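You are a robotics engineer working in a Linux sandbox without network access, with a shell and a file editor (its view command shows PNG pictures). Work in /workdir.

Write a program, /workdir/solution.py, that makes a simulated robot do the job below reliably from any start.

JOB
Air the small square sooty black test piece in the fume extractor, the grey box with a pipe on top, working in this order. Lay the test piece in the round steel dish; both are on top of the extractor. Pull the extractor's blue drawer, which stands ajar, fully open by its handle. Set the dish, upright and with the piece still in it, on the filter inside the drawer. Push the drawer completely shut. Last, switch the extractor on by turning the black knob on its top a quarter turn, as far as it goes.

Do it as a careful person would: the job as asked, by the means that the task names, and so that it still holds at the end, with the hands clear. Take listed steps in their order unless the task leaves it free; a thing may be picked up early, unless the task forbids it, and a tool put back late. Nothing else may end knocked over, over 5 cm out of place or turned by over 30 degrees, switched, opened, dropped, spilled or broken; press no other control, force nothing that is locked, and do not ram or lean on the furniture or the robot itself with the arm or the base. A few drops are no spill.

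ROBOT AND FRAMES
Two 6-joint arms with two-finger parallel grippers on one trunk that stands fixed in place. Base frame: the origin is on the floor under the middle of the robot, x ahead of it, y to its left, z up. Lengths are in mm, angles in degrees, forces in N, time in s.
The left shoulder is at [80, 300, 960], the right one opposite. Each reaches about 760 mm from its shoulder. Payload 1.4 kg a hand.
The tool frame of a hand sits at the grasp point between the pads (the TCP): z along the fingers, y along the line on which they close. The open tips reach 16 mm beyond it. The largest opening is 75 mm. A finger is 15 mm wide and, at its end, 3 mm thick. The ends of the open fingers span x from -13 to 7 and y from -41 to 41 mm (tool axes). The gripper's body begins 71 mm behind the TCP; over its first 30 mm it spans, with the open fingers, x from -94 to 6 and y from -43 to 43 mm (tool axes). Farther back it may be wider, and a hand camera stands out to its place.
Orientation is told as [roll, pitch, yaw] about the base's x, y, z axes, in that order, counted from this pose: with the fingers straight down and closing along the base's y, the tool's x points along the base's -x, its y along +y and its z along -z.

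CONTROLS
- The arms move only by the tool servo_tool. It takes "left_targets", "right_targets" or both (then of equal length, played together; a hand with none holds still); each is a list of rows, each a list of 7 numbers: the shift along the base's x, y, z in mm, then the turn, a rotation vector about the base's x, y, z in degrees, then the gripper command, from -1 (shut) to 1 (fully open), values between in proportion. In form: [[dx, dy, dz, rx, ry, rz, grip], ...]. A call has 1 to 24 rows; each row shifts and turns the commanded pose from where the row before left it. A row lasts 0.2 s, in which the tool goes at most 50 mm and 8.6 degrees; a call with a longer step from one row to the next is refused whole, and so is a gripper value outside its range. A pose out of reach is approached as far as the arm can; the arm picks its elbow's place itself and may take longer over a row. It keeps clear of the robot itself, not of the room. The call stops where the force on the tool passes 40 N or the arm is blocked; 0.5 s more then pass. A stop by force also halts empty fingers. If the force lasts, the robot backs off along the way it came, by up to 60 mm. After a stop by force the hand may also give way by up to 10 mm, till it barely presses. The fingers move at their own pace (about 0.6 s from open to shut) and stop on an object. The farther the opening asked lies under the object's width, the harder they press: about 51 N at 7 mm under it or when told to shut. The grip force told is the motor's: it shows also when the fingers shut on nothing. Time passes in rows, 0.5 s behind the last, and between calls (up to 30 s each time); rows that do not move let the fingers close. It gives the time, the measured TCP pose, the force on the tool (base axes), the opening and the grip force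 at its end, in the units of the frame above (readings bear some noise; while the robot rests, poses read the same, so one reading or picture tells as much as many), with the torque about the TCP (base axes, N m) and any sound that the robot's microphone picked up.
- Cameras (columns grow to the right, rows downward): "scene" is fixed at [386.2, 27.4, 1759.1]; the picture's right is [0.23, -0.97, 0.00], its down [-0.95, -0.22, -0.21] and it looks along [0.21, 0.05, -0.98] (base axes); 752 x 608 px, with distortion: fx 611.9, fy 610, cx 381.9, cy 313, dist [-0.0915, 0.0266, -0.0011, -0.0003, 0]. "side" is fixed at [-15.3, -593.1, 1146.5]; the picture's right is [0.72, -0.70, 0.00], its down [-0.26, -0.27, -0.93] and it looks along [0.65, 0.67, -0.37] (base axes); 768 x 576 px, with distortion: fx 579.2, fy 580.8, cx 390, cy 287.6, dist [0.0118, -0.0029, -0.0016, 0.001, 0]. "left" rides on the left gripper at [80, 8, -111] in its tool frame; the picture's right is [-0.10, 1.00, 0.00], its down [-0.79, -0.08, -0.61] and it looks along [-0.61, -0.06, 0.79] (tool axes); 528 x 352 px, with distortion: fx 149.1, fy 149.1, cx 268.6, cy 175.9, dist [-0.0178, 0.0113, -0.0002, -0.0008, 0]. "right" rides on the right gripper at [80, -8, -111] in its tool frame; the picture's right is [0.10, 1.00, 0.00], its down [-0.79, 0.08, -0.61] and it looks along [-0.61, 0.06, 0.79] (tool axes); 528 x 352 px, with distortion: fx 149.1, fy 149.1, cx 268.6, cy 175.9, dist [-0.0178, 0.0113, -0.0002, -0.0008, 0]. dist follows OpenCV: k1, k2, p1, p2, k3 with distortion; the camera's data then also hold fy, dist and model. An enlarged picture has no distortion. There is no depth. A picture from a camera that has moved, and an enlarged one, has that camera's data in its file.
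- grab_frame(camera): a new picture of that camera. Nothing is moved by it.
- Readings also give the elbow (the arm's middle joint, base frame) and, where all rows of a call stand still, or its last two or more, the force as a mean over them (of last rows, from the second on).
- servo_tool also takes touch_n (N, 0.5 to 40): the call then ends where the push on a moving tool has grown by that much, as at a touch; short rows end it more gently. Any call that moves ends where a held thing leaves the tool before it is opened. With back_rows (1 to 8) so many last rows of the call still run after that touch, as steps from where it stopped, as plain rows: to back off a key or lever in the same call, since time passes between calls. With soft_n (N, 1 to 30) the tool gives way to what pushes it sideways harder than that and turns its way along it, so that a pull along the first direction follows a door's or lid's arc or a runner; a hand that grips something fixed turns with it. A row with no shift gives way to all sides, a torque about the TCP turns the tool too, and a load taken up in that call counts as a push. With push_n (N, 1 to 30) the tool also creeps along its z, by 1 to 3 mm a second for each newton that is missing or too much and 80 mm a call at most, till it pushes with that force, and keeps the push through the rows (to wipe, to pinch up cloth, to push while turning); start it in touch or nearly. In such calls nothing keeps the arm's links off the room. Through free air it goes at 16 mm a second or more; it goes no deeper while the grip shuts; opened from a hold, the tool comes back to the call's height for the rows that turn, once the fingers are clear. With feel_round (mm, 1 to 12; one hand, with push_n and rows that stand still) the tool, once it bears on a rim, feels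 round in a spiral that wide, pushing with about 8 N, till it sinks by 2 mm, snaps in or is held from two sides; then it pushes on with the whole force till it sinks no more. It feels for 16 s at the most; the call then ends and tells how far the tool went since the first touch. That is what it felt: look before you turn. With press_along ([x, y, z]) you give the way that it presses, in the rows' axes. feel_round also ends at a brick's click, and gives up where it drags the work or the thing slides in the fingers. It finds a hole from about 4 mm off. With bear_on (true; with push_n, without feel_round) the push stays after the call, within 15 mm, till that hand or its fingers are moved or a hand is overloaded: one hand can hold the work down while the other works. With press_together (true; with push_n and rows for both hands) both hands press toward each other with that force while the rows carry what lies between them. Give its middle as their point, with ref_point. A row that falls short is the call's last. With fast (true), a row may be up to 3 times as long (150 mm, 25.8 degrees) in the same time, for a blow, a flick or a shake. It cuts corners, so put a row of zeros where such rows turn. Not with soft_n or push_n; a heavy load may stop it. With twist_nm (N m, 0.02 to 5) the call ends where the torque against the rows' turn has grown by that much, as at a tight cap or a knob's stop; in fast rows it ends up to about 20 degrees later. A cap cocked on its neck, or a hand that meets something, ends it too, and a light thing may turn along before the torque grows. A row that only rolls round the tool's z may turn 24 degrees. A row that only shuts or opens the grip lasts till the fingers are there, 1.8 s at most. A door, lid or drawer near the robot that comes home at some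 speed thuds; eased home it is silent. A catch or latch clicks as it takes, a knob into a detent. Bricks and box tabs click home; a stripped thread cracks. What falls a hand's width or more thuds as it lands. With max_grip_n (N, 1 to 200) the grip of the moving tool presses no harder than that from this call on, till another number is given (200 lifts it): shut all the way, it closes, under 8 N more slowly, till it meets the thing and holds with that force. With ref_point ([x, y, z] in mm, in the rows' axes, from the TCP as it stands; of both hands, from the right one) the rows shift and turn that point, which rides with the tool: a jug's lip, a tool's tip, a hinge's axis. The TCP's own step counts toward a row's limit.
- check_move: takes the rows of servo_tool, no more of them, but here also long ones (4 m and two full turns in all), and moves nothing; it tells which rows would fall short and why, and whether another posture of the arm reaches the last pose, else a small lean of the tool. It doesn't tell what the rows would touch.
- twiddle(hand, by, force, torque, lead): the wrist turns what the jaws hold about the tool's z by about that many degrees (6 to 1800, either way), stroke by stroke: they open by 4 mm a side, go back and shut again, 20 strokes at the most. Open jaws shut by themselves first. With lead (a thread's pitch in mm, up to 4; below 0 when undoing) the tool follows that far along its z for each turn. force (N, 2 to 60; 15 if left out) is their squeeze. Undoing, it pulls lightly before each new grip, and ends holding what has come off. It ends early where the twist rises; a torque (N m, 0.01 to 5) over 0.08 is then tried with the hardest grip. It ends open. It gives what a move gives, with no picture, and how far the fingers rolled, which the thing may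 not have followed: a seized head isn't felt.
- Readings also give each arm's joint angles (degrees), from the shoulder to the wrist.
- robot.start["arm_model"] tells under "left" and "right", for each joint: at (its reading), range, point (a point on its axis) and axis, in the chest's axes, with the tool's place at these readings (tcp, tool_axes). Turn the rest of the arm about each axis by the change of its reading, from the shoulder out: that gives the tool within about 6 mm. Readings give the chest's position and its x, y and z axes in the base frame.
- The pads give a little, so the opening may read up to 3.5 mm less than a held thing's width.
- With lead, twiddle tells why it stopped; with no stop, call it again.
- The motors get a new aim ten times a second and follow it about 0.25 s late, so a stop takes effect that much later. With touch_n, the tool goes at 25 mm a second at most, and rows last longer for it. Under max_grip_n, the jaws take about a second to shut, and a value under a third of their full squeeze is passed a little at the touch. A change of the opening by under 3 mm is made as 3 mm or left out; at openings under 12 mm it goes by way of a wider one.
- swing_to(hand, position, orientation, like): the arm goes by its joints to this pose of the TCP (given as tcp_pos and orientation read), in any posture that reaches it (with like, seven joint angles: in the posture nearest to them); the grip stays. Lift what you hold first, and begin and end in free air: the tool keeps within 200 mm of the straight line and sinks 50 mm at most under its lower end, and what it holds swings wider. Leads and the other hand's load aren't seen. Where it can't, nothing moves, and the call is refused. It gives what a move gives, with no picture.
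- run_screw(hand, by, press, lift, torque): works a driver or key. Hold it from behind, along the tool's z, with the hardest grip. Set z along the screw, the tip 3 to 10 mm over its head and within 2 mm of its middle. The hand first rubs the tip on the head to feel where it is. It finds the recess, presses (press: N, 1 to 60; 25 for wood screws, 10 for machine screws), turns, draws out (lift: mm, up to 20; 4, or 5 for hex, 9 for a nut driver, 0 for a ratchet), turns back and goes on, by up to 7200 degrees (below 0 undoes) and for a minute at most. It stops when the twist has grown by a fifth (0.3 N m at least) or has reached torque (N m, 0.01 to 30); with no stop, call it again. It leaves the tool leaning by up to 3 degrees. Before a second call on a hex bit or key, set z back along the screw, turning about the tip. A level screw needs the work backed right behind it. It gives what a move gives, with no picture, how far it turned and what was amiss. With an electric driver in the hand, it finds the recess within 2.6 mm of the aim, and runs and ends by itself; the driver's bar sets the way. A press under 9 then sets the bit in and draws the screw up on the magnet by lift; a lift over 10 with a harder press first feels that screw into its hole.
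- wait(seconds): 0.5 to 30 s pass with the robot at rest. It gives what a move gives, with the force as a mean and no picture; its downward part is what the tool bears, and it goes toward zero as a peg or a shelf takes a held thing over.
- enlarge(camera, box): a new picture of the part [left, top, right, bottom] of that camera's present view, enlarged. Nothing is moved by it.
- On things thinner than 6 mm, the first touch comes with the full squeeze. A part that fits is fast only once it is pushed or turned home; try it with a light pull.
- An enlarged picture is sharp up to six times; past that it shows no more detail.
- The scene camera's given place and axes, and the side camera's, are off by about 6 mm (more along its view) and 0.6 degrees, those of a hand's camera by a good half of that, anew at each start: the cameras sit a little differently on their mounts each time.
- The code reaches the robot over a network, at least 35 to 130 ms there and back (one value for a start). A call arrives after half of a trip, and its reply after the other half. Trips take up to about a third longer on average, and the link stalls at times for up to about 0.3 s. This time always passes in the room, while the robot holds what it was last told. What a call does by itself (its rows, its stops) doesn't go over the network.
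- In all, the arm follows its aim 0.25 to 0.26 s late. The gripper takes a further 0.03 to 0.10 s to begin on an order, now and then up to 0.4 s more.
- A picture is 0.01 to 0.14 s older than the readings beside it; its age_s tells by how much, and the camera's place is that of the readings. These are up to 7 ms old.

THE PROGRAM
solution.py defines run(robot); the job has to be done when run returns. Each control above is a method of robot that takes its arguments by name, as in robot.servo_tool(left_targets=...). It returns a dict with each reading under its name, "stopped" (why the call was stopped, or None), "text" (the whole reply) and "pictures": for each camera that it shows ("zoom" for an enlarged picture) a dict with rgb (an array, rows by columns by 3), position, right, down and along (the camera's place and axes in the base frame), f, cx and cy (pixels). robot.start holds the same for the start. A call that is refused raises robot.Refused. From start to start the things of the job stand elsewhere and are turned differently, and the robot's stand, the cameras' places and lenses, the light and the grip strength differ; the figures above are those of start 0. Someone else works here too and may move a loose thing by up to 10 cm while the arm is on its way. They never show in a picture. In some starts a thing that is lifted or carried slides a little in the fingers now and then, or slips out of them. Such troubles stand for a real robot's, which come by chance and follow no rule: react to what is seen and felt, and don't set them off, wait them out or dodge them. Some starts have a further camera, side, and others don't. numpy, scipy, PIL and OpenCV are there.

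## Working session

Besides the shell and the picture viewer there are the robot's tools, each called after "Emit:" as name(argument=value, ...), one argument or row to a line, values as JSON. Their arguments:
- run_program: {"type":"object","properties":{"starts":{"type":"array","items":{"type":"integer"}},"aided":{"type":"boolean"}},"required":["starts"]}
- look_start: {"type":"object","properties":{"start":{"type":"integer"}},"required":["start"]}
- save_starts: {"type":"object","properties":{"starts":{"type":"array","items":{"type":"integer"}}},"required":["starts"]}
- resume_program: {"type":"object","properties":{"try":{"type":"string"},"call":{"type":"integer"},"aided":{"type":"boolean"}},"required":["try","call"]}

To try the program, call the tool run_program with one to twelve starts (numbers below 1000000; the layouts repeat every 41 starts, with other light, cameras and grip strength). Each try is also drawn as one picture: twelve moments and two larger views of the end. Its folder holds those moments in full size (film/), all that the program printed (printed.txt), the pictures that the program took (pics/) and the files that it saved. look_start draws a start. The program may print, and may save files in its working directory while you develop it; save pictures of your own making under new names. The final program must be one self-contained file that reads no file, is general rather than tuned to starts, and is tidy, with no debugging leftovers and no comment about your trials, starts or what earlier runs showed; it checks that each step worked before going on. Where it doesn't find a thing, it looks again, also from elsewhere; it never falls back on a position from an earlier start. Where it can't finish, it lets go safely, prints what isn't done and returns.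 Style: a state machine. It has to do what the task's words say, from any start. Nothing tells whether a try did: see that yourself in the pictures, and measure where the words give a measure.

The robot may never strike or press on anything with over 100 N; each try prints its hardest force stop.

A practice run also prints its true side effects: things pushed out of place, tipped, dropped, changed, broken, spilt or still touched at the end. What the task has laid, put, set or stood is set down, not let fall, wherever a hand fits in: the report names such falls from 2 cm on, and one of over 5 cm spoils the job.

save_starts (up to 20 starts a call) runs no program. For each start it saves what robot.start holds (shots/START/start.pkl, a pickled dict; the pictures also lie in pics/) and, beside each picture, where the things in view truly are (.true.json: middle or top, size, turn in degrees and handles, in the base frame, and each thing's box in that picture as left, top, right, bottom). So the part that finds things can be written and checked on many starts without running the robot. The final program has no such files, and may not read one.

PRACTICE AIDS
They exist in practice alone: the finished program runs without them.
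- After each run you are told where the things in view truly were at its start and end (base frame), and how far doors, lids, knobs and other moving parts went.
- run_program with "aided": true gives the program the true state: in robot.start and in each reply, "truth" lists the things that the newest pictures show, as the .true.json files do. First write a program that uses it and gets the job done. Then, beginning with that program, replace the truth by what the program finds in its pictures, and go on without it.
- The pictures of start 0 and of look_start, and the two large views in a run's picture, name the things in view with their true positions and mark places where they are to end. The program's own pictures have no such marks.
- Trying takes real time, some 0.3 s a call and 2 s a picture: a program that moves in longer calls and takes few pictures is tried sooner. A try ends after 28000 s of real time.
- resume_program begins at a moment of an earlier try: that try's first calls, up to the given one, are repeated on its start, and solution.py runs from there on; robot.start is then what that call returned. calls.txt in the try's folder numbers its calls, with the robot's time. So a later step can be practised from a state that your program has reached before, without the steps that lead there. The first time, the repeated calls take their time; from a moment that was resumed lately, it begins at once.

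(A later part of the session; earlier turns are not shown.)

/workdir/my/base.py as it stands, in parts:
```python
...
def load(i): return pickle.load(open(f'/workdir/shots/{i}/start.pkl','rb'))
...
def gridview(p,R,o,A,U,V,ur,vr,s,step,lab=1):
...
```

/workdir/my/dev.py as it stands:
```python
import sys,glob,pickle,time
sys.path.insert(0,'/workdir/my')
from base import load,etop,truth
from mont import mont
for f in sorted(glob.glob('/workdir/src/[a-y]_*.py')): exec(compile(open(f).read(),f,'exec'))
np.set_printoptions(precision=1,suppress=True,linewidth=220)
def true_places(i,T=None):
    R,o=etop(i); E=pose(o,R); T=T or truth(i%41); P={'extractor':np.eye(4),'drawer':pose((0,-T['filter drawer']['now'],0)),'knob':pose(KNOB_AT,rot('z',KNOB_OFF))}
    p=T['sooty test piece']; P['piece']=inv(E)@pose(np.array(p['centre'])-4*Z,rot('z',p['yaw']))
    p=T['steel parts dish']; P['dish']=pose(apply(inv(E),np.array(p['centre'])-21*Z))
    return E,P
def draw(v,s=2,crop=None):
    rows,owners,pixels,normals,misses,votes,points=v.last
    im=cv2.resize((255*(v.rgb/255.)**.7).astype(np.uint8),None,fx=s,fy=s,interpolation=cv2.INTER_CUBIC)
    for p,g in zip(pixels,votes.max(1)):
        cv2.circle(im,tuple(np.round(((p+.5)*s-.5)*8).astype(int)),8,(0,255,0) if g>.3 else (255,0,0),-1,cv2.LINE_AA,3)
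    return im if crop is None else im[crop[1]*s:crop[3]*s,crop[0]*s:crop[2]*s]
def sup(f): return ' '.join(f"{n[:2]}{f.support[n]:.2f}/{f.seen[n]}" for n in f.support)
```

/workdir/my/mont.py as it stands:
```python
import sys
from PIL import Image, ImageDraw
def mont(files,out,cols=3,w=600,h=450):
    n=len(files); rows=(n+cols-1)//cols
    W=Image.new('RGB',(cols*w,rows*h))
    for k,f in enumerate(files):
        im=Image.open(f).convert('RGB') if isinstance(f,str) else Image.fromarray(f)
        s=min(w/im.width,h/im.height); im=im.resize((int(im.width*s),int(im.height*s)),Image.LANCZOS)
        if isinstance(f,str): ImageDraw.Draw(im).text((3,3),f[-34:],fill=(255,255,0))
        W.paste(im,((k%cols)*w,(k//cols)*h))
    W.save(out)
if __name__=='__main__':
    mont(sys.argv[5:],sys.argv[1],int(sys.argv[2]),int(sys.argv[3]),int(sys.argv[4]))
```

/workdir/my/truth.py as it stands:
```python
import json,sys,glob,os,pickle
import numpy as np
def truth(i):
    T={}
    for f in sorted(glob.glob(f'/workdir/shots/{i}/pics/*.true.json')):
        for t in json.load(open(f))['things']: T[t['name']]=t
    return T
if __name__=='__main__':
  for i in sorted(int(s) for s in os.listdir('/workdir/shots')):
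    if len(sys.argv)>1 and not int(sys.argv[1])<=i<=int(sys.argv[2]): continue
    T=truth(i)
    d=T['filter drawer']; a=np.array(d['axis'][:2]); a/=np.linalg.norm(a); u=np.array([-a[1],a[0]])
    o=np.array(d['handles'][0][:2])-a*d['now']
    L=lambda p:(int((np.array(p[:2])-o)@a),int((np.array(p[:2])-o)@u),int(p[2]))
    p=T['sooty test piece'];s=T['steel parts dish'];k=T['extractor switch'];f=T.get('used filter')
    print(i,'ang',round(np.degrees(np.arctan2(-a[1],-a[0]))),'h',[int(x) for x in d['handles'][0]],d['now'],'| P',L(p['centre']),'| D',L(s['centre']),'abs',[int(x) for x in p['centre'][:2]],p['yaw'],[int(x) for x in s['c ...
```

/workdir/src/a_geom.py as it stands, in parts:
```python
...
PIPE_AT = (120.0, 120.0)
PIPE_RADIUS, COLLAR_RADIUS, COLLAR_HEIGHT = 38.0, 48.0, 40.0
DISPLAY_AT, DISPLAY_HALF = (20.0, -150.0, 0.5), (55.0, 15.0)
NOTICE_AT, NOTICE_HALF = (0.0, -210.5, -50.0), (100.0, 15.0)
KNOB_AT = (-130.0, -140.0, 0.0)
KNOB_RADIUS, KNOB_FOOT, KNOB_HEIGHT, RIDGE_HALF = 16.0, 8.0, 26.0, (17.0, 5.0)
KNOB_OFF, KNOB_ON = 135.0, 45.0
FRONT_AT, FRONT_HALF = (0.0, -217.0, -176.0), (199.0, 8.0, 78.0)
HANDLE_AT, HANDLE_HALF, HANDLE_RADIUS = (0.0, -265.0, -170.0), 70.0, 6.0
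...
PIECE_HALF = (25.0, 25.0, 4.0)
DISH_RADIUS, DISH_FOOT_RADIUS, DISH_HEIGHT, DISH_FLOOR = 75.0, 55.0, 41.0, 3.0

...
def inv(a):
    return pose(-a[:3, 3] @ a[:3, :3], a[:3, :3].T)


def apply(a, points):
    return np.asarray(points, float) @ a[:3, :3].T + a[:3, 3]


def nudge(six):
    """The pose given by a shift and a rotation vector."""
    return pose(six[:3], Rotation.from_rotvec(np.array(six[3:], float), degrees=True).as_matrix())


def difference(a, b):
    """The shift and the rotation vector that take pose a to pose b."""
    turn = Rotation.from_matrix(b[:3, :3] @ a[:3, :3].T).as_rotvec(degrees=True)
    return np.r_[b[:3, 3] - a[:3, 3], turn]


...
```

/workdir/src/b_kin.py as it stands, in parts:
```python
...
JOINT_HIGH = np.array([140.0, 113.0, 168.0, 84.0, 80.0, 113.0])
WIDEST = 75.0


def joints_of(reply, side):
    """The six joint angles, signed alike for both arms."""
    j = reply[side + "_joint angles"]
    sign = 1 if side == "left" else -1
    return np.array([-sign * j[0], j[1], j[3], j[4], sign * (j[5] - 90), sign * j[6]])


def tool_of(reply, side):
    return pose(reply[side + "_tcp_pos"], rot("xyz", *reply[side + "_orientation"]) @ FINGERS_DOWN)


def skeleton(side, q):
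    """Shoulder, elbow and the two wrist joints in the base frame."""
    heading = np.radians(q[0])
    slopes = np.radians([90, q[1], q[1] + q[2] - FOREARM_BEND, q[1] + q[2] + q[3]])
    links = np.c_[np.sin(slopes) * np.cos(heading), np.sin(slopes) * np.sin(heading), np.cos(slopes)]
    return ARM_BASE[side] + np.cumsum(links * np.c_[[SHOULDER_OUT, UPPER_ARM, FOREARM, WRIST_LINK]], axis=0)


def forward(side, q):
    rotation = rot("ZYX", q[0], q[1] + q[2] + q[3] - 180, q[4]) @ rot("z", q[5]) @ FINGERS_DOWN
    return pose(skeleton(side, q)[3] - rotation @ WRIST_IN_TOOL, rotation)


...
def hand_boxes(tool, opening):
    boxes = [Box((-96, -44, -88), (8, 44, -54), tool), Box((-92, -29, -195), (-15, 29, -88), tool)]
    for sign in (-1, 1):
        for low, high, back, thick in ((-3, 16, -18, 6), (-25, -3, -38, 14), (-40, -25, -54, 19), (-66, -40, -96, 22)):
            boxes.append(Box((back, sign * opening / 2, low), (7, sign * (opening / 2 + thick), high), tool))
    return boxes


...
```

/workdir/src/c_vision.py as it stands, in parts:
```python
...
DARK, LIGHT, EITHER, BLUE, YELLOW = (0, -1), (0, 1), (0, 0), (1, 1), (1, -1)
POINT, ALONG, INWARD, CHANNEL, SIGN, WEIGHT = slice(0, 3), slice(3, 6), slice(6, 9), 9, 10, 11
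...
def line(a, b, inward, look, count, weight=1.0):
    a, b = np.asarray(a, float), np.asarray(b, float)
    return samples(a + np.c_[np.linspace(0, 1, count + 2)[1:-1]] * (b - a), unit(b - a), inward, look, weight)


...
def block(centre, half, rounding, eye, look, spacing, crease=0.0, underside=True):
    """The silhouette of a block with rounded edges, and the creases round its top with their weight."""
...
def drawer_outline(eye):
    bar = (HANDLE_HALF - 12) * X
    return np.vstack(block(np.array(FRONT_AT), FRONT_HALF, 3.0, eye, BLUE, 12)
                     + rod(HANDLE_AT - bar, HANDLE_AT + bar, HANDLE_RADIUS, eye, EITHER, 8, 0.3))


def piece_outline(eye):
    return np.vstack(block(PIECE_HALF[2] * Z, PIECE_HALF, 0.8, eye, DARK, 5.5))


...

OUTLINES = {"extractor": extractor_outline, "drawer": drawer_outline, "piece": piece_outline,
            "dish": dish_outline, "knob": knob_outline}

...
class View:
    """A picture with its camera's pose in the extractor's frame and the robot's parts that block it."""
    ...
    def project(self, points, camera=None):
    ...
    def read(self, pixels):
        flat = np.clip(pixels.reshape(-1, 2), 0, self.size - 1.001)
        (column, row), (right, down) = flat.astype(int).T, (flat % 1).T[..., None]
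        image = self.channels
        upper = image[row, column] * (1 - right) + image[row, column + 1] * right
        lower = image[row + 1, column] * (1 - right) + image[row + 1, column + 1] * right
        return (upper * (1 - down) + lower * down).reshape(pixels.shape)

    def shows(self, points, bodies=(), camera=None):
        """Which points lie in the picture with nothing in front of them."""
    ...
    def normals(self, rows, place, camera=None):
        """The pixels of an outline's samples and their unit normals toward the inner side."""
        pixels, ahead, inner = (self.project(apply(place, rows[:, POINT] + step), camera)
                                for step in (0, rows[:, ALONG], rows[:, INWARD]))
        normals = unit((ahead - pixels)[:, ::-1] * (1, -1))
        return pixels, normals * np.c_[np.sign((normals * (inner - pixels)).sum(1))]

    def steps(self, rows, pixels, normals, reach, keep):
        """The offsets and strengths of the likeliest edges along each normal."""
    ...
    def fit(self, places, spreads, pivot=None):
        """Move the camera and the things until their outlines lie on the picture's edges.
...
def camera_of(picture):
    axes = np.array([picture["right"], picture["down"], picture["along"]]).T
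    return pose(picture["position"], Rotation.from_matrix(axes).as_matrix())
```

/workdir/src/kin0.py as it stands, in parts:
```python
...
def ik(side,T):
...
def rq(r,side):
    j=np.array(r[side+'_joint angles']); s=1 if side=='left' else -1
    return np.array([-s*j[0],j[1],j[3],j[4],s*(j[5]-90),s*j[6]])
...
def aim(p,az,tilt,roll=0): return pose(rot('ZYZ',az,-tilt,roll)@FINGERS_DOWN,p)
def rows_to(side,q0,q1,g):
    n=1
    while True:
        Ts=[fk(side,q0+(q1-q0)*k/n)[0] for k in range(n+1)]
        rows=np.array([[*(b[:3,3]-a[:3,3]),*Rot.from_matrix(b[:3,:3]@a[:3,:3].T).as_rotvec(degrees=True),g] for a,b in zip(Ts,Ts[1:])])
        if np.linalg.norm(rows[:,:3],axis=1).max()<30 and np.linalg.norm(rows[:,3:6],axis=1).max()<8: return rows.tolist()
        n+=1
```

```bash
cd /workdir; python3 - <<'E'
import re
s=open('src/a_geom.py').read()
s=s.replace("38.0, 48.0, 40.0","39.5, 48.0, 40.0").replace("(20.0, -150.0, 0.5), (55.0, 15.0)","(20.0, -150.3, 0.3), (55.0, 15.7)").replace("(0.0, -210.5, -50.0)","(0.0, -210.7, -50.0)")
s=s.replace("16.0, 8.0, 26.0, (17.0, 5.0)","15.7, 7.0, 25.0, (17.7, 5.0)").replace("(0.0, -217.0, -176.0), (199.0, 8.0, 78.0)","(0.0, -218.7, -175.0), (200.0, 7.0, 80.7)").replace("75.0, 55.0, 41.0, 3.0","74.4, 53.0, 42.0, 3.0")
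open('src/a_geom.py','w').write(s)
s=open('src/c_vision.py').read()
a=s.index("    bar = (HANDLE_HALF"); b=s.index("def piece_outline")
s=s[:a]+"    return np.vstack(block(np.array(FRONT_AT), FRONT_HALF, 3.0, eye, BLUE, 10))\n\n\n"+s[b:]
open('src/c_vision.py','w').write(s)
E
cat > my/t1.py <<'E'
from dev import *
res={}
for s in (0,4,15,7):
    E,P=true_places(s); D=pickle.load(open(f'runs/005_start{s}/data.pkl','rb')); res[s]=[];dd=[]
    for k,(r,a,b) in enumerate(D):
        tool=inv(E)@tool_of(r,'left'); T=[]
        for p in (a,b):
            v=View(p,inv(E)@camera_of(p),hand_boxes(tool,75)); f=v.fit(P,{'camera':[8,8,8,3,3,3]},tool)
            true=f.camera@inv(v.camera)@tool; T.append(true)
            res[s].append((joints_of(r,'left'),tool_of(r,'left'),E@true,f.information,r))
        dd.append(difference(np.eye(4),inv(T[0])@T[1]))
    print(s,np.mean(dd,0),np.std(dd,0))
pickle.dump(res,open('my/res.pkl','wb'))
E
python3 my/t1.py
cat > my/t2.py <<'E'
from dev import *
np.set_printoptions(precision=2)
res=pickle.load(open('my/res.pkl','rb'))
def grav(q):
    def U(q):
        S=skeleton('left',q); T=forward('left',q)
        return 9.81e-3*(1.47*(S[0,2]+S[1,2])/2+.98*(S[1,2]+S[2,2])/2+.47*S[2,2]*.2+.47*.8*S[3,2]+.4*S[3,2]+.7*apply(T,[-44,0,-90])[2])
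    return np.array([(U(q-e*.01)-U(q+e*.01))/np.radians(.02) for e in np.eye(6)])
for name,sig in [('off+mount',np.r_[[3]*6,3,3,4,.4,.4,.4,[1e-4]*6,[1e-4]*6]),('+sag',np.r_[[3]*6,3,3,4,.4,.4,.4,[.5]*3,[2]*3,[1e-4]*6]),('+base',np.r_[[3]*6,3,3,4,.4,.4,.4,[.5]*3,[2]*3,[5]*3,[1]*3])]:
  print(name)
  for s,D in res.items():
    Gs=[grav(d[0]) for d in D]
    def errs(x):
        x=x*sig
        return np.array([difference(np.eye(4),inv(nudge(x[18:])@forward('left',d[0]+x[:6]+x[12:18]*g)@inv(forward('left',d[0]))@d[1]@nudge(x[6:12]))@d[2]) for d,g in zip(D,Gs)])
    L=[np.linalg.cholesky(np.linalg.inv(np.linalg.inv(d[3]+1e-4*np.eye(6))*4+np.diag([.5,.5,.5,.1,.1,.1])**2)).T for d in D]
    x=least_squares(lambda x:np.r_[np.concatenate([l@e for l,e in zip(L,errs(x))]),x],np.zeros(24),loss='soft_l1').x
    print(s,'rms',np.sqrt((errs(x)[::2]**2).mean(0)),'off',(x*sig)[:6],'mount',(x*sig)[6:12],(x*sig)[13:18] if name!='off+mount' else '',(x*sig)[18:] if name=='+base' else '')
    if name=='+sag' and s==4: print(np.c_[[d[0] for d in D[::2]]].round().astype(int).tolist()); print(errs(x)[::2].T.round(1))
E
python3 my/t2.py
```

```text
0 [ 0.4 -0.1  0.2  0.1 -0.  -0. ] [0.9 0.4 0.6 0.1 0.1 0.1]
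4 [ 0.2 -0.1 -0.2  0.1 -0.   0. ] [0.6 0.4 0.4 0.2 0.2 0.1]
15 [ 0.1 -0.1 -0.1  0.   0.  -0. ] [0.5 0.4 0.4 0.1 0.2 0.1]
7 [ 0.1 -0.2  0.1  0.   0.   0. ] [0.6 0.4 0.4 0.1 0.2 0.1]
off+mount
0 rms [7.37 2.37 3.76 0.26 0.17 0.22] off [ 0.41 -5.78 11.25 -8.92 -1.17  3.08] mount [ 1.92 -1.85 -5.55 -0.46 -0.36 -0.02]  
4 rms [0.85 1.52 0.99 0.22 0.24 0.19] off [ 0.06  0.    0.22 -0.46 -0.26 -2.42] mount [ 7.74 -0.29 -2.15  0.02  0.25  0.04]  
15 rms [0.87 0.67 0.73 0.18 0.28 0.14] off [ 0.07 -0.09  0.36 -0.82  0.38  1.65] mount [ 5.14 -0.57 -7.65  0.28  0.03 -0.02]  
7 rms [1.23 1.32 0.63 0.3  0.25 0.18] off [ 1.08  0.67 -0.69  1.05 -2.45 -0.  ] mount [-2.98  3.02  1.97  0.39 -0.44 -0.02]  
+sag
0 rms [6.19 2.23 1.5  0.23 0.53 0.23] off [  0.33 -10.23  19.31 -10.34  -1.06   3.14] mount [ 1.21 -1.28 -5.05 -0.38 -0.21 -0.03] [ 0.31 -1.24  1.07  0.13  0.  ] 
4 rms [0.8  1.48 0.75 0.19 0.18 0.19] off [ 0.07 -1.08  2.65 -0.84 -0.27 -2.44] mount [ 7.57 -0.38 -0.76 -0.02  0.23  0.04] [ 0.07 -0.37  0.52  0.67  0.  ] 
[[0, -3, 110, 44, 0, 0], [-27, 40, 46, 74, 0, 0], [-23, 47, 36, 67, 0, 0], [-23, 48, 40, 47, 0, 0], [-7, 47, 44, 54, 0, 0], [-7, 38, 83, 15, 0, 0], [-7, 51, 60, 24, 0, 0], [-11, 46, 73, 12, 3, -52], [-4, 46, 73, 12, -3, 52], [-11, 59, 39, 47, 21, 28], [-19, 60, 38, 47, -20, -27], [-23, 52, 58, 26, 0, 0], [-27, 60, 38, 47, 21, 27], [-22, 41, 68, 61, 0, 74], [-27, 50, 51, 70, 0, 0], [-33, 41, 68, 62, 1, -74], [-31, 34, 82, 43, 20, 39], [-27, 40, 46, 74, 0, 0]]
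[[ 1.3  0.3  0.5 -0.  -0.5 -1.2 -0.5  0.3  0.8 -0.8  0.6  0.7 -0.1 -0.7 -0.9 -1.3  1.4  0.3]
 [ 1.2 -1.9 -2.8 -2.2  0.4  1.   0.7 -0.2 -0.   1.3  0.6  1.2  1.4  0.6 -0.2 -0.6 -1.7 -3.4]
 [-0.4  0.3 -0.8 -0.3 -0.2  0.7 -1.6  0.8  0.4 -0.5 -0.   0.5 -0.   0.9  0.7  1.6  0.6  0.7]
 [ 0.3 -0.3 -0.2  0.1  0.3  0.2  0.1 -0.   0.1  0.  -0.1 -0.  -0.  -0.  -0.4 -0.1 -0.  -0.4]
 [-0.1 -0.3 -0.1 -0.   0.   0.1  0.2  0.1  0.2  0.1  0.   0.2 -0.   0.3  0.1  0.3 -0.1 -0.3]
 [-0.4 -0.1  0.2  0.2  0.1  0.  -0.1 -0.1  0.1 -0.2  0.   0.2  0.1  0.  -0.3 -0.5  0.   0. ]]
15 rms [0.75 0.55 0.65 0.11 0.2  0.14] off [ 0.09 -1.18  1.43 -0.85  0.33  1.63] mount [ 5.03 -0.68 -4.11  0.22 -0.05 -0.01] [ 0.05 -0.16  0.63  1.77 -0.  ] 
7 rms [1.16 1.31 0.56 0.29 0.21 0.18] off [ 1.06 -0.45  0.82  0.69 -2.41 -0.  ] mount [-3.09  2.97  3.83  0.39 -0.39 -0.03] [ 0.05 -0.18  0.33  0.45 -0.  ] 
+base
0 rms [1.24 1.19 0.46 0.15 0.12 0.16] off [ 1.08  0.48  2.27 -4.58 -1.72  3.15] mount [ 1.34 -0.43 -0.07 -0.35 -0.21 -0.03] [ 0.05 -0.29  0.61  0.84  0.  ] [ 3.7   6.61 -0.73  0.33 -1.39 -0.35]
4 rms [0.78 0.96 0.62 0.11 0.18 0.14] off [ 1.24  0.71 -0.02 -0.66 -0.76 -2.37] mount [ 7.35 -0.14  1.77 -0.07  0.2   0.03] [0.03 0.   0.53 1.81 0.  ] [11.66  3.19  0.07  0.14 -1.18 -1.  ]
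15 rms [0.67 0.65 0.4  0.08 0.16 0.13] off [ 0.37 -0.87  1.33 -0.86  0.46  1.64] mount [ 4.9  -0.99 -4.54  0.13 -0.02 -0.02] [ 0.05 -0.14  0.54  1.65  0.  ] [ 2.72  1.32 -0.57 -0.02 -0.35 -0.44]
7 rms [0.62 0.98 0.56 0.11 0.11 0.16] off [ 1.46  0.19  1.4   0.15 -3.05  0.63] mount [-2.32  3.13  4.65  0.06 -0.59 -0.04] [ 0.05 -0.05  0.47  1.53 -0.  ] [23.36 11.64 -1.65  0.31 -1.38 -0.87]
```

```bash
cd /workdir; cat > my/t3.py <<'E'
from dev import *
from base import gridview
ims=[]
for side in ('left','right'):
    A=[load(s) for s in range(60)]
    I=[a['pictures'][side]['rgb'] for a in A]
    # align by homography on the hand
    S=3
    def prep(im):
        g=cv2.resize(np.log(im.astype(np.float32).mean(2)+10),None,fx=S,fy=S,interpolation=cv2.INTER_CUBIC); return g
    p=dict(A[0]['pictures'][side]); tool=tool_of(A[0],side)
    print(np.mean([inv(tool_of(a,side))@camera_of(a['pictures'][side]) for a in A],0)[:3,3])
    p['rgb']=np.clip(np.mean(I,0)*1.5,0,255).astype(np.uint8)
    if side=='left':
        D=pickle.load(open('runs/005_start0/data.pkl','rb')); p=dict(D[0][2]); tool=tool_of(D[0][0],'left'); p['rgb']=np.clip(np.mean([d[2]['rgb'] for d in D],0)*1.5,0,255).astype(np.uint8)
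    R,o=tool[:3,:3],tool[:3,3]
    ims.append(gridview(p,R,o,[7,0,0],[0,1,0],[0,0,1],(-70,70),(-70,30),4,10))
    for sg in(-1,1): ims.append(gridview(p,R,o,[0,sg*37.5,0],[1,0,0],[0,0,1],(-90,50),(-70,30),4,10))
mont(ims,'my/s.png',3,560,400)
E
python3 my/t3.py
```

```text
[  80.4    7.8 -111. ]
[  80.2   -7.9 -111.6]
```

View /workdir/my/s.png

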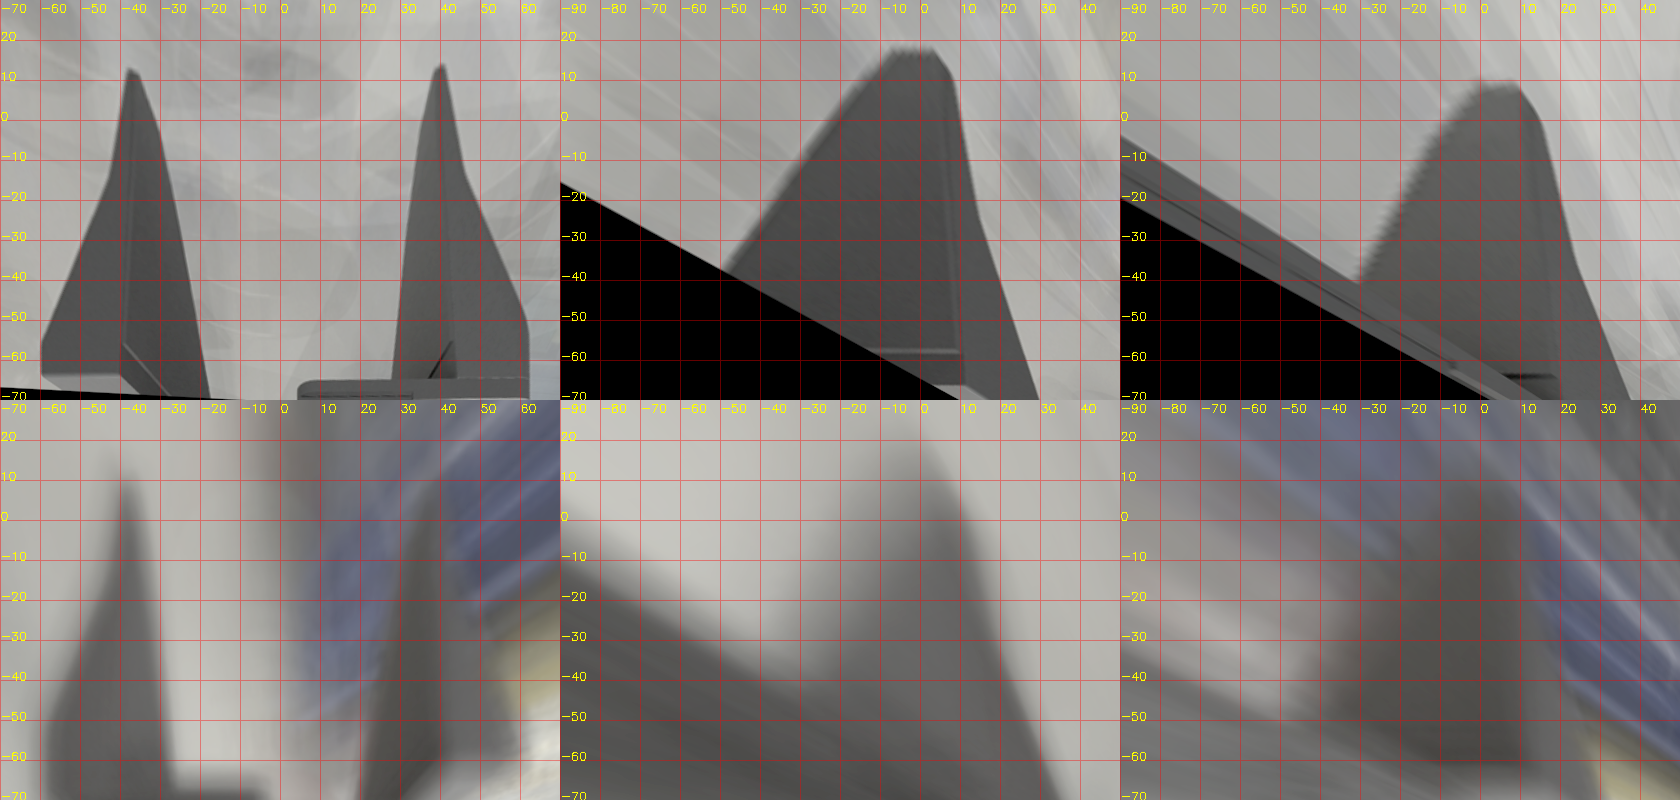

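```bash
cd /workdir; python3 - <<'E'
s=open('src/c_vision.py').read()
s=s.replace('''OUTLINES = {''','''def fingers_outline(eye):
    """The open fingers in the tool's frame, as the hand's own camera sees them."""
    edges = [line((7, 8, SLIDE_EDGE), (7, 22, SLIDE_EDGE), -Z, DARK, 5)]
    for sign in (-1, 1):
        back = np.array([(7, sign * y, z) for y, z in FINGER_BACK])
        edges += [line(a, b, -sign * Y, DARK, count) for a, b, count in zip(back, back[1:], (12, 14, 3))]
        edges.append(line(back[0] - 3 * sign * Y, back[0], -Z, DARK, 1))
        edges.append(line(*(np.array(FINGER_SLANT) * (1, sign, 1)), sign * Y, DARK, 16))
    return np.vstack(edges)


OUTLINES = {''').replace('"knob": knob_outline}','"knob": knob_outline, "fingers": fingers_outline}')
open('src/c_vision.py','w').write(s)
s=open('src/b_kin.py').read()
s=s.replace("WIDEST = 75.0\n","""WIDEST = 75.0
FINGER_BACK = ((40.0, 14.0), (44.0, -14.0), (60.0, -53.0), (60.0, -62.0))
FINGER_SLANT = ((-12.0, 37.5, 5.0), (-42.0, 39.5, -33.0))
SLIDE_EDGE = -63.0
""")
open('src/b_kin.py','w').write(s)
E
cat > my/cal2.py <<'E'
import dev
from dev import *
G=dev.__dict__
views=[]
for s in range(60):
    d=load(s)
    for c in('left','right'): views.append(View(d['pictures'][c],inv(tool_of(d,c))@camera_of(d['pictures'][c])))
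for s in (0,4,15,7):
    D=pickle.load(open(f'runs/005_start{s}/data.pkl','rb'))
    for k in (1,14,6):
        for p in D[k][1:]: views.append(View(p,inv(tool_of(D[k][0],'left'))@camera_of(p)))
for k in('FINGER_BACK','FINGER_SLANT','SLIDE_EDGE'): G[k]=np.array(G[k])
par=[('FINGER_BACK',i) for i in((0,0),(0,1),(1,0),(1,1),(2,0),(2,1),(3,0))]+[('FINGER_SLANT',i) for i in((0,0),(1,0),(0,1),(1,1))]+[('SLIDE_EDGE',())]
def add(p,d): G[p[0]][p[1]]+=d
sp=[3.5,3.5,5,.35,.35,.35]
for it in range(5):
    H=np.eye(len(par))*.5; g=np.zeros(len(par)); S=[];M=[]
    for v in views:
        f=v.fit({'fingers':np.eye(4)},{'camera':sp}); S.append(f.support['fingers']); c0=difference(np.eye(4),inv(v.camera)@f.camera); M.append(np.r_[c0,(v.camera@inv(f.camera))[:3,3]])
        if S[-1]<.4: continue
        rows=fingers_outline(None); X0=rows[:,POINT]; px,nr=v.normals(rows,np.eye(4),f.camera)
        off,st=v.steps(rows,px,nr,5,3); sg=[2,1.5,1,.8,.8][it]*v.focal[0]/150
        w=st**2*np.exp(-.5*(off/sg)**2); b=w.argmax(1); r=off[np.arange(len(b)),b]; w=w.max(1)*v.shows(X0,camera=f.camera)/sg**2
        J=[]
        for p in par:
            add(p,1e-3); X1=fingers_outline(None)[:,POINT]; add(p,-1e-3); J.append(((v.project(X1,f.camera)-px)*nr).sum(1)*1e3)
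        J=np.array(J).T; C=np.array([((v.project(X0,f.camera@nudge(e*1e-3))-px)*nr).sum(1)*1e3 for e in np.eye(6)]).T
        Pr=np.diag(1/np.array(sp)**2); A=np.linalg.inv((C.T*w)@C+Pr); B=(J.T*w)@C
        H+=(J.T*w)@J-B@A@B.T; g+=(J.T*w)@r-B@A@((C.T*w)@r-Pr@c0)
    for p,x in zip(par,np.linalg.solve(H,g)): add(p,x)
    M=np.array(M); print(np.percentile(S,[0,5,50])*100,M[:120:2].mean(0),M[1:120:2].mean(0),M[:120].std(0))
print({p[0]:np.round(G[p[0]],1).tolist() for p in par}); print(M[120:,6:].reshape(4,-1))
E
time python3 my/cal2.py
```

```text
[53.4 58.6 72.6] [-0.   2.9 -3.1  0.3  0.   0.  -0.1 -0.1  3.9] [ 0.7  2.2 -3.9  0.4  0.   0.2 -1.6 -0.7  3.8] [2.2 2.1 3.8 0.2 0.1 0.2 3.  2.4 3.2]
[58.6 62.3 76.7] [ 0.   1.   0.8  0.  -0.   0.   1.2  0.1 -0.1] [ 0.2  0.2 -0.2  0.1  0.2  0.2 -0.3 -0.8  0.1] [2.2 2.  3.8 0.2 0.2 0.2 2.9 2.4 3.2]
[59.2 62.8 77. ] [ 0.   0.9  1.1  0.  -0.   0.   1.3  0.1 -0.4] [ 0.2  0.  -0.   0.1  0.2  0.2 -0.3 -0.8 -0.1] [2.2 2.  3.8 0.2 0.2 0.2 3.  2.4 3.2]
[58.9 62.6 76.9] [ 0.   0.9  1.   0.  -0.   0.   1.2  0.1 -0.3] [ 0.2  0.  -0.1  0.1  0.2  0.2 -0.3 -0.7 -0.1] [2.2 2.  3.8 0.2 0.2 0.2 3.  2.4 3.2]
[58.4 62.7 76.9] [ 0.   0.9  1.   0.1 -0.   0.   1.2  0.1 -0.3] [ 0.2  0.  -0.1  0.1  0.2  0.2 -0.3 -0.7 -0. ] [2.2 2.  3.8 0.2 0.2 0.2 3.  2.4 3.2]
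{'FINGER_BACK': [[39.4, 12.3], [44.2, -13.7], [60.0, -51.6], [61.0, -62.0]], 'FINGER_SLANT': [[-9.0, 36.2, 5.0], [-44.7, 38.7, -33.0]], 'SLIDE_EDGE': -60.0}
[[ 1.2  1.  -1.2  1.   1.1 -0.4  1.   1.5 -1.5  0.9  1.6 -1.2  0.4  1.5 -0.8  0.4  1.7 -0.5]
 [-5.1 -0.8  0.2 -5.2 -0.8  0.5 -5.5 -0.9  0.2 -5.6 -0.7  0.3 -5.2 -0.8  0.2 -5.2 -0.7  0.4]
 [-2.8  0.6  4.7 -2.9  0.8  5.1 -2.3  0.7  4.1 -2.6  1.   5.  -3.2  0.9  4.3 -3.3  1.1  4.8]
 [ 2.9 -4.3 -2.2  2.9 -4.  -2.2  3.  -4.  -3.1  3.  -3.7 -3.1  3.2 -3.8 -2.9  3.2 -3.6 -2.6]]
real	0m36.945s
user	0m36.529s
sys	0m0.604s
```

```bash
cd /workdir; python3 - <<'E'
s=open('src/b_kin.py').read()
s=s.replace("((40.0, 14.0), (44.0, -14.0), (60.0, -53.0), (60.0, -62.0))","((39.4, 12.3), (44.2, -13.7), (60.0, -51.6), (61.0, -62.0))").replace("((-12.0, 37.5, 5.0), (-42.0, 39.5, -33.0))","((-9.0, 36.2, 5.0), (-44.7, 38.7, -33.0))").replace("SLIDE_EDGE = -63.0","SLIDE_EDGE = -60.0")
open('src/b_kin.py','w').write(s)
E
cat > my/t4.py <<'E'
from dev import *
import re
np.set_printoptions(precision=2)
A=[];B=[];V=[];Q=[]
for s in (0,4,15,7):
    D=pickle.load(open(f'runs/005_start{s}/data.pkl','rb')); L=[l for l in open(f'runs/005_start{s}/printed.txt') if ' dq ' in l]; last=joints_of(load(s),'left')
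    for (r,a,b),l in zip(D,L):
        dq=np.array(re.findall(r'dq \[([^\]]*)\]',l)[0].split(),float); q=joints_of(r,'left')
        J=np.array([difference(forward('left',q),forward('left',q+e*.01))*100 for e in np.eye(6)]); J[:,:3]*=np.degrees(1)/1000
        A.append(J@np.r_[r['left_mean force'],r['left_torque']]); B.append(dq); V.append(q-last); last=q; Q.append(q)
A,B,V,Q=map(np.array,(A,B,V,Q))
for j in range(6):
    out=[]
    for k in range(4):
        sl=slice(18*k,18*k+18); c=np.polyfit(A[sl,j],B[sl,j],1); m=np.abs(V[sl,j])>2; lag=(-B[sl,j]*np.sign(V[sl,j]))[m]
        out.append(f"{c} res {np.std(B[sl,j]-np.polyval(c,A[sl,j])):.2f} lag {lag.mean():.2f}+-{lag.std():.2f}")
    print(j,*out,sep=' | ')
E
python3 my/t4.py
```

```text
0 | [0.63 0.08] res 0.15 lag 0.21+-0.07 | [ 0.25 -0.06] res 0.12 lag 0.11+-0.10 | [0.33 0.05] res 0.24 lag 0.25+-0.16 | [0.26 0.  ] res 0.17 lag 0.18+-0.09
1 | [-0.13 -0.08] res 0.82 lag 0.67+-0.50 | [-0.95  0.17] res 0.60 lag 0.93+-0.34 | [-1.63  0.48] res 0.48 lag 0.69+-0.30 | [-0.56  0.  ] res 0.65 lag 0.68+-0.37
2 | [0.13 0.17] res 0.96 lag 0.56+-0.70 | [0.47 0.34] res 0.60 lag 0.57+-0.83 | [0.36 0.18] res 0.38 lag 0.38+-0.50 | [0.14 0.28] res 0.60 lag 0.39+-0.63
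3 | [ 0.16 -0.13] res 0.53 lag 0.22+-0.51 | [-0.26 -0.11] res 0.53 lag 0.51+-0.41 | [-0.14 -0.17] res 0.48 lag 0.37+-0.37 | [-0.02 -0.07] res 0.52 lag 0.43+-0.35
4 | [0.01 0.01] res 0.25 lag 0.28+-0.11 | [0.07 0.02] res 0.28 lag 0.34+-0.18 | [-0.18 -0.07] res 0.24 lag 0.30+-0.18 | [ 0.34 -0.05] res 0.32 lag 0.38+-0.17
5 | [1.88 0.05] res 0.29 lag 0.35+-0.18 | [-0.43  0.  ] res 0.31 lag 0.38+-0.12 | [-0.39  0.01] res 0.32 lag 0.33+-0.18 | [-0.24  0.06] res 0.32 lag 0.37+-0.19
```

```bash
cd /workdir; cat src/kin0.py > solution.py; cat >> solution.py <<'E'
def run(robot):
    np.set_printoptions(precision=1,suppress=True,linewidth=200)
    F=open('log.txt','w')
    side='left'; q=rq(robot.start,side)
    for g in [ik(side,aim([420,300,950],0,30)),ik(side,aim([600,215,900],-8,40)),ik(side,aim([600,215,870],-8,40))]:
        rows=rows_to(side,q,g,0); q=g
        r=robot.servo_tool(left_targets=rows)
    def step(d,n=1,**k):
        return robot.servo_tool(left_targets=[[*(np.array(d,float)/n),0,0,0,0]]*n,**k)
    for ax in (2,0,1):
        p0=np.array(r['left_tcp_pos']); o=[]
        for d in [-1.5]*4+[1.5]*12+[-1.5]*8:
            r=step(np.eye(3)[ax]*d); o.append(r['left_tcp_pos']-p0)
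        print(ax,np.array(o).T,file=F)
    def show(t,r): print(t,r['t'],r['left_tcp_pos'],r['left_orientation'],r['left_ft_force'],r['stopped'],file=F)
    show('a',r)
    r=step([0,0,-30],3); show('-30',r)
    for k in range(9):
        r=step([0,0,-5]); show('-5',r)
    for k in range(4):
        r=step([0,0,10]); show('+10',r)
    r=step([0,0,-45],15,touch_n=4); show('touch4',r); print(r['text'][:300],file=F)
    r=step([0,0,0],2); show('0',r)
    for k in range(3):
        r=step([0,0,-3]); show('-3',r)
    for k in range(3):
        r=step([0,0,10]); show('+10',r)
    r=step([0,0,-45],15,touch_n=8); show('touch8',r)
    r=step([0,0,30],3); show('+30',r)
    r=step([0,0,-45],15,touch_n=2); show('touch2',r)
    r=step([0,0,30],3); show('+30',r)
    F.close()
E
```

```text
(no output)
```

Emit:
run_program(
  starts=[3],
  aided=true,
)

```text
start 3: the program ran to its end; ended at 84 s after 101 calls; force stops 0; side effects: none; picture: runs/006_start3/film.png
truly, at the start (base frame, mm): sooty test piece middle [610.0, 287.0, 804.0], turned -32.0 degrees; steel parts dish middle [602.0, 87.0, 821.0], turned 63.0 degrees; filter drawer middle [441.0, -68.0, 607.0], slid to 60.0 (shut 0.0, open 300.0); used filter middle [516.0, 7.0, 584.0], turned -45.0 degrees; extractor switch middle [410.0, 85.0, 811.0], turned to 0.0 degrees (shut 0.0, open 90.0)
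truly, at the end (base frame, mm): sooty test piece middle [600.0, 216.0, 804.0], turned -30.0 degrees; steel parts dish middle [602.0, 87.0, 821.0], turned 63.0 degrees; filter drawer middle [441.0, -68.0, 607.0], slid to 60.0 (shut 0.0, open 300.0); used filter middle [516.0, 7.0, 584.0], turned -45.0 degrees; extractor switch middle [410.0, 85.0, 811.0], turned to 0.0 degrees (shut 0.0, open 90.0)
truly, parts that move: filter drawer slides from 0 (shut) to 300 (open) mm: 60 at the start, 60 to 60 on the way, 60 at the end; extractor switch turns from 0 (shut) to 90 (open) degrees: 0 at the start, 0 to 0 on the way, 0 at the end
```

```bash
cd /workdir; cat runs/*_start3/log.txt
```

```text
2 [[ 0.4  0.  -0.3 -0.4 -0.3 -0.4 -0.4 -0.6 -1.1 -2.4 -2.7 -3.4 -3.8 -3.2 -2.9 -3.4 -3.3 -3.4 -2.6 -2.6 -1.9 -0.9 -1.  -0.8]
 [-0.5 -0.3  0.1 -0.3  0.2 -0.1  0.1  0.4  0.3  0.2  0.1  0.   0.5  0.8  0.1  0.5  0.6  0.2  1.   0.   0.   0.1 -0.3 -0.5]
 [-3.1 -4.1 -5.5 -6.3 -6.3 -6.1 -6.1 -6.2 -6.1 -6.7 -7.1 -6.3 -6.  -4.9 -3.4 -3.4 -3.6 -3.6 -3.4 -3.5 -3.1 -3.1 -3.6 -4.2]]
0 [[ -2.2  -2.7  -5.2  -8.6  -8.7  -8.6  -4.6  -2.8  -0.3   2.1   3.2   5.    6.    7.2   9.5  10.3  10.3   9.2   7.    5.4   3.8   1.5   0.1  -1.5]
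 [  1.1   0.3   0.6   0.9   0.9   1.3   0.9   0.8   0.5   0.2   0.1   0.1   0.   -0.1   0.    0.   -0.2  -1.2  -0.1   0.5   0.3   0.1   0.5   0.6]
 [ -3.7  -4.2  -8.1 -12.2 -12.5 -12.5  -7.7  -5.5  -1.7  -0.3  -0.7  -2.   -1.7  -1.5  -1.2  -0.5  -0.4  -1.9  -5.   -7.7  -9.5 -12.6 -12.9 -13.2]]
1 [[-0.6 -0.6 -0.8 -1.  -1.  -1.  -0.4 -0.6 -0.6 -0.3 -1.2 -0.4 -0.5  0.  -0.9 -0.7 -0.8 -0.8 -0.8 -1.1 -1.2 -1.2 -1.6 -1.5]
 [-0.9 -1.2 -2.9 -4.3 -3.9 -3.3 -1.9 -1.6 -1.4 -0.1  2.7  4.3  5.9  7.4  9.3 11.1 10.8 10.1  9.   8.1  7.3  5.2  3.4  1.9]
 [-1.2 -0.9 -0.8 -0.8 -0.8 -0.8 -0.6  0.   0.   0.2  0.5  0.7  0.7  0.7  0.5  1.   0.9  0.7  0.4  0.8  0.7  0.7  0.7  0.8]]
a 59.0 [598.1, 217.0, 863.3] [-0.2, -39.2, -7.9] [0.1, 1.2, -0.4] None
-30 60.1 [603.1, 215.5, 848.6] [-0.2, -40.8, -7.9] [-3.1, 1.9, 2.9] None
-5 60.9 [602.1, 215.7, 842.1] [-0.2, -40.7, -7.9] [-3.5, 0.5, 2.3] None
-5 61.6 [602.4, 215.8, 838.9] [-0.2, -40.8, -7.9] [0.6, 0.4, 1.2] None
-5 62.4 [603.4, 215.4, 835.6] [-0.2, -41.1, -7.9] [0.3, 0.9, 3.3] None
-5 63.1 [604.9, 215.0, 835.3] [-0.2, -41.6, -7.9] [-1.1, 0.9, 2.8] None
-5 63.9 [607.7, 214.7, 835.0] [-0.3, -42.3, -7.9] [-1.5, 0.9, 4.7] None
-5 64.7 [611.0, 214.1, 834.9] [-0.3, -43.1, -7.8] [-0.7, 1.2, 4.2] None
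-5 65.4 [614.0, 213.3, 834.6] [-0.4, -44.0, -7.8] [-2.2, 1.8, 6.2] None
-5 66.2 [617.6, 212.6, 834.4] [-0.4, -45.0, -7.7] [-1.4, 0.6, 6.7] None
-5 67.1 [620.8, 212.1, 834.3] [-0.6, -45.8, -7.6] [-2.6, 0.5, 7.6] None
+10 67.9 [620.8, 212.0, 835.5] [-0.6, -45.9, -7.6] [-1.5, 0.1, 4.6] None
+10 68.6 [620.4, 211.9, 836.1] [-0.6, -45.7, -7.6] [-0.1, 1.2, 1.6] None
+10 69.4 [615.3, 213.0, 836.8] [-0.6, -44.0, -7.5] [3.6, -0.6, -0.5] None
+10 70.1 [607.0, 214.2, 837.0] [-0.5, -42.0, -7.6] [0.9, 0.6, -2.4] None
touch4 71.2 [608.7, 214.6, 837.6] [-0.5, -42.4, -7.5] [-0.3, 0.3, -0.3] stopped in row 3 (left hand): the force on the tool changed by as much as was asked; the commanded pose now lies on the row's line, as far along as the tool got
t: 71.2
left_tcp_pos: [608.7, 214.6, 837.6]
left_orientation: [-0.5, -42.4, -7.5]
left_ft_force: [-0.3, 0.3, -0.3]
left_torque: [0.01, -0.04, -0.02]
left_opening: 37.9
left_finger_force: 0.3
left_joint angles: [8.9, 42.6, 0.0, 87.0, 8.1, 90.4, 1.0]
left_elbow: [256.0, 269.0, 1153.9]
right_tcp_pos: [
0 72.2 [608.7, 214.6, 837.6] [-0.5, -42.4, -7.5] [0.3, 0.2, 0.3] None
-3 72.9 [608.7, 214.9, 837.3] [-0.5, -42.4, -7.5] [0.9, 0.1, 0.6] None
-3 73.7 [608.9, 214.6, 836.8] [-0.5, -42.5, -7.5] [0.6, 1.0, 2.0] None
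-3 74.5 [609.4, 215.3, 835.9] [-0.5, -42.7, -7.4] [-3.1, 0.1, 2.4] None
+10 75.2 [609.3, 214.4, 837.2] [-0.5, -42.8, -7.5] [1.2, -0.3, -1.4] None
+10 76.0 [605.8, 215.1, 837.8] [-0.4, -41.5, -7.6] [3.5, -0.7, -4.9] None
+10 76.7 [603.6, 215.7, 845.7] [-0.4, -40.9, -7.6] [1.2, 0.1, -1.5] None
touch8 80.2 [613.9, 214.3, 837.0] [-0.5, -44.1, -7.5] [-0.4, -0.7, 0.5] stopped in row 15 (left hand): the force on the tool changed by as much as was asked; the commanded pose now lies on the row's line, as far along as the tool got
+30 81.4 [609.0, 214.5, 854.3] [-0.5, -42.7, -7.6] [-1.1, 0.7, -2.0] None
touch2 82.3 [609.1, 214.9, 853.3] [-0.5, -42.6, -7.5] [0.2, 0.6, -0.5] stopped in row 2 (left hand): the force on the tool changed by as much as was asked; the commanded pose now lies on the row's line, as far along as the tool got
+30 83.6 [606.5, 215.5, 873.0] [-0.5, -41.7, -7.5] [-2.9, 0.0, -3.2] None
```

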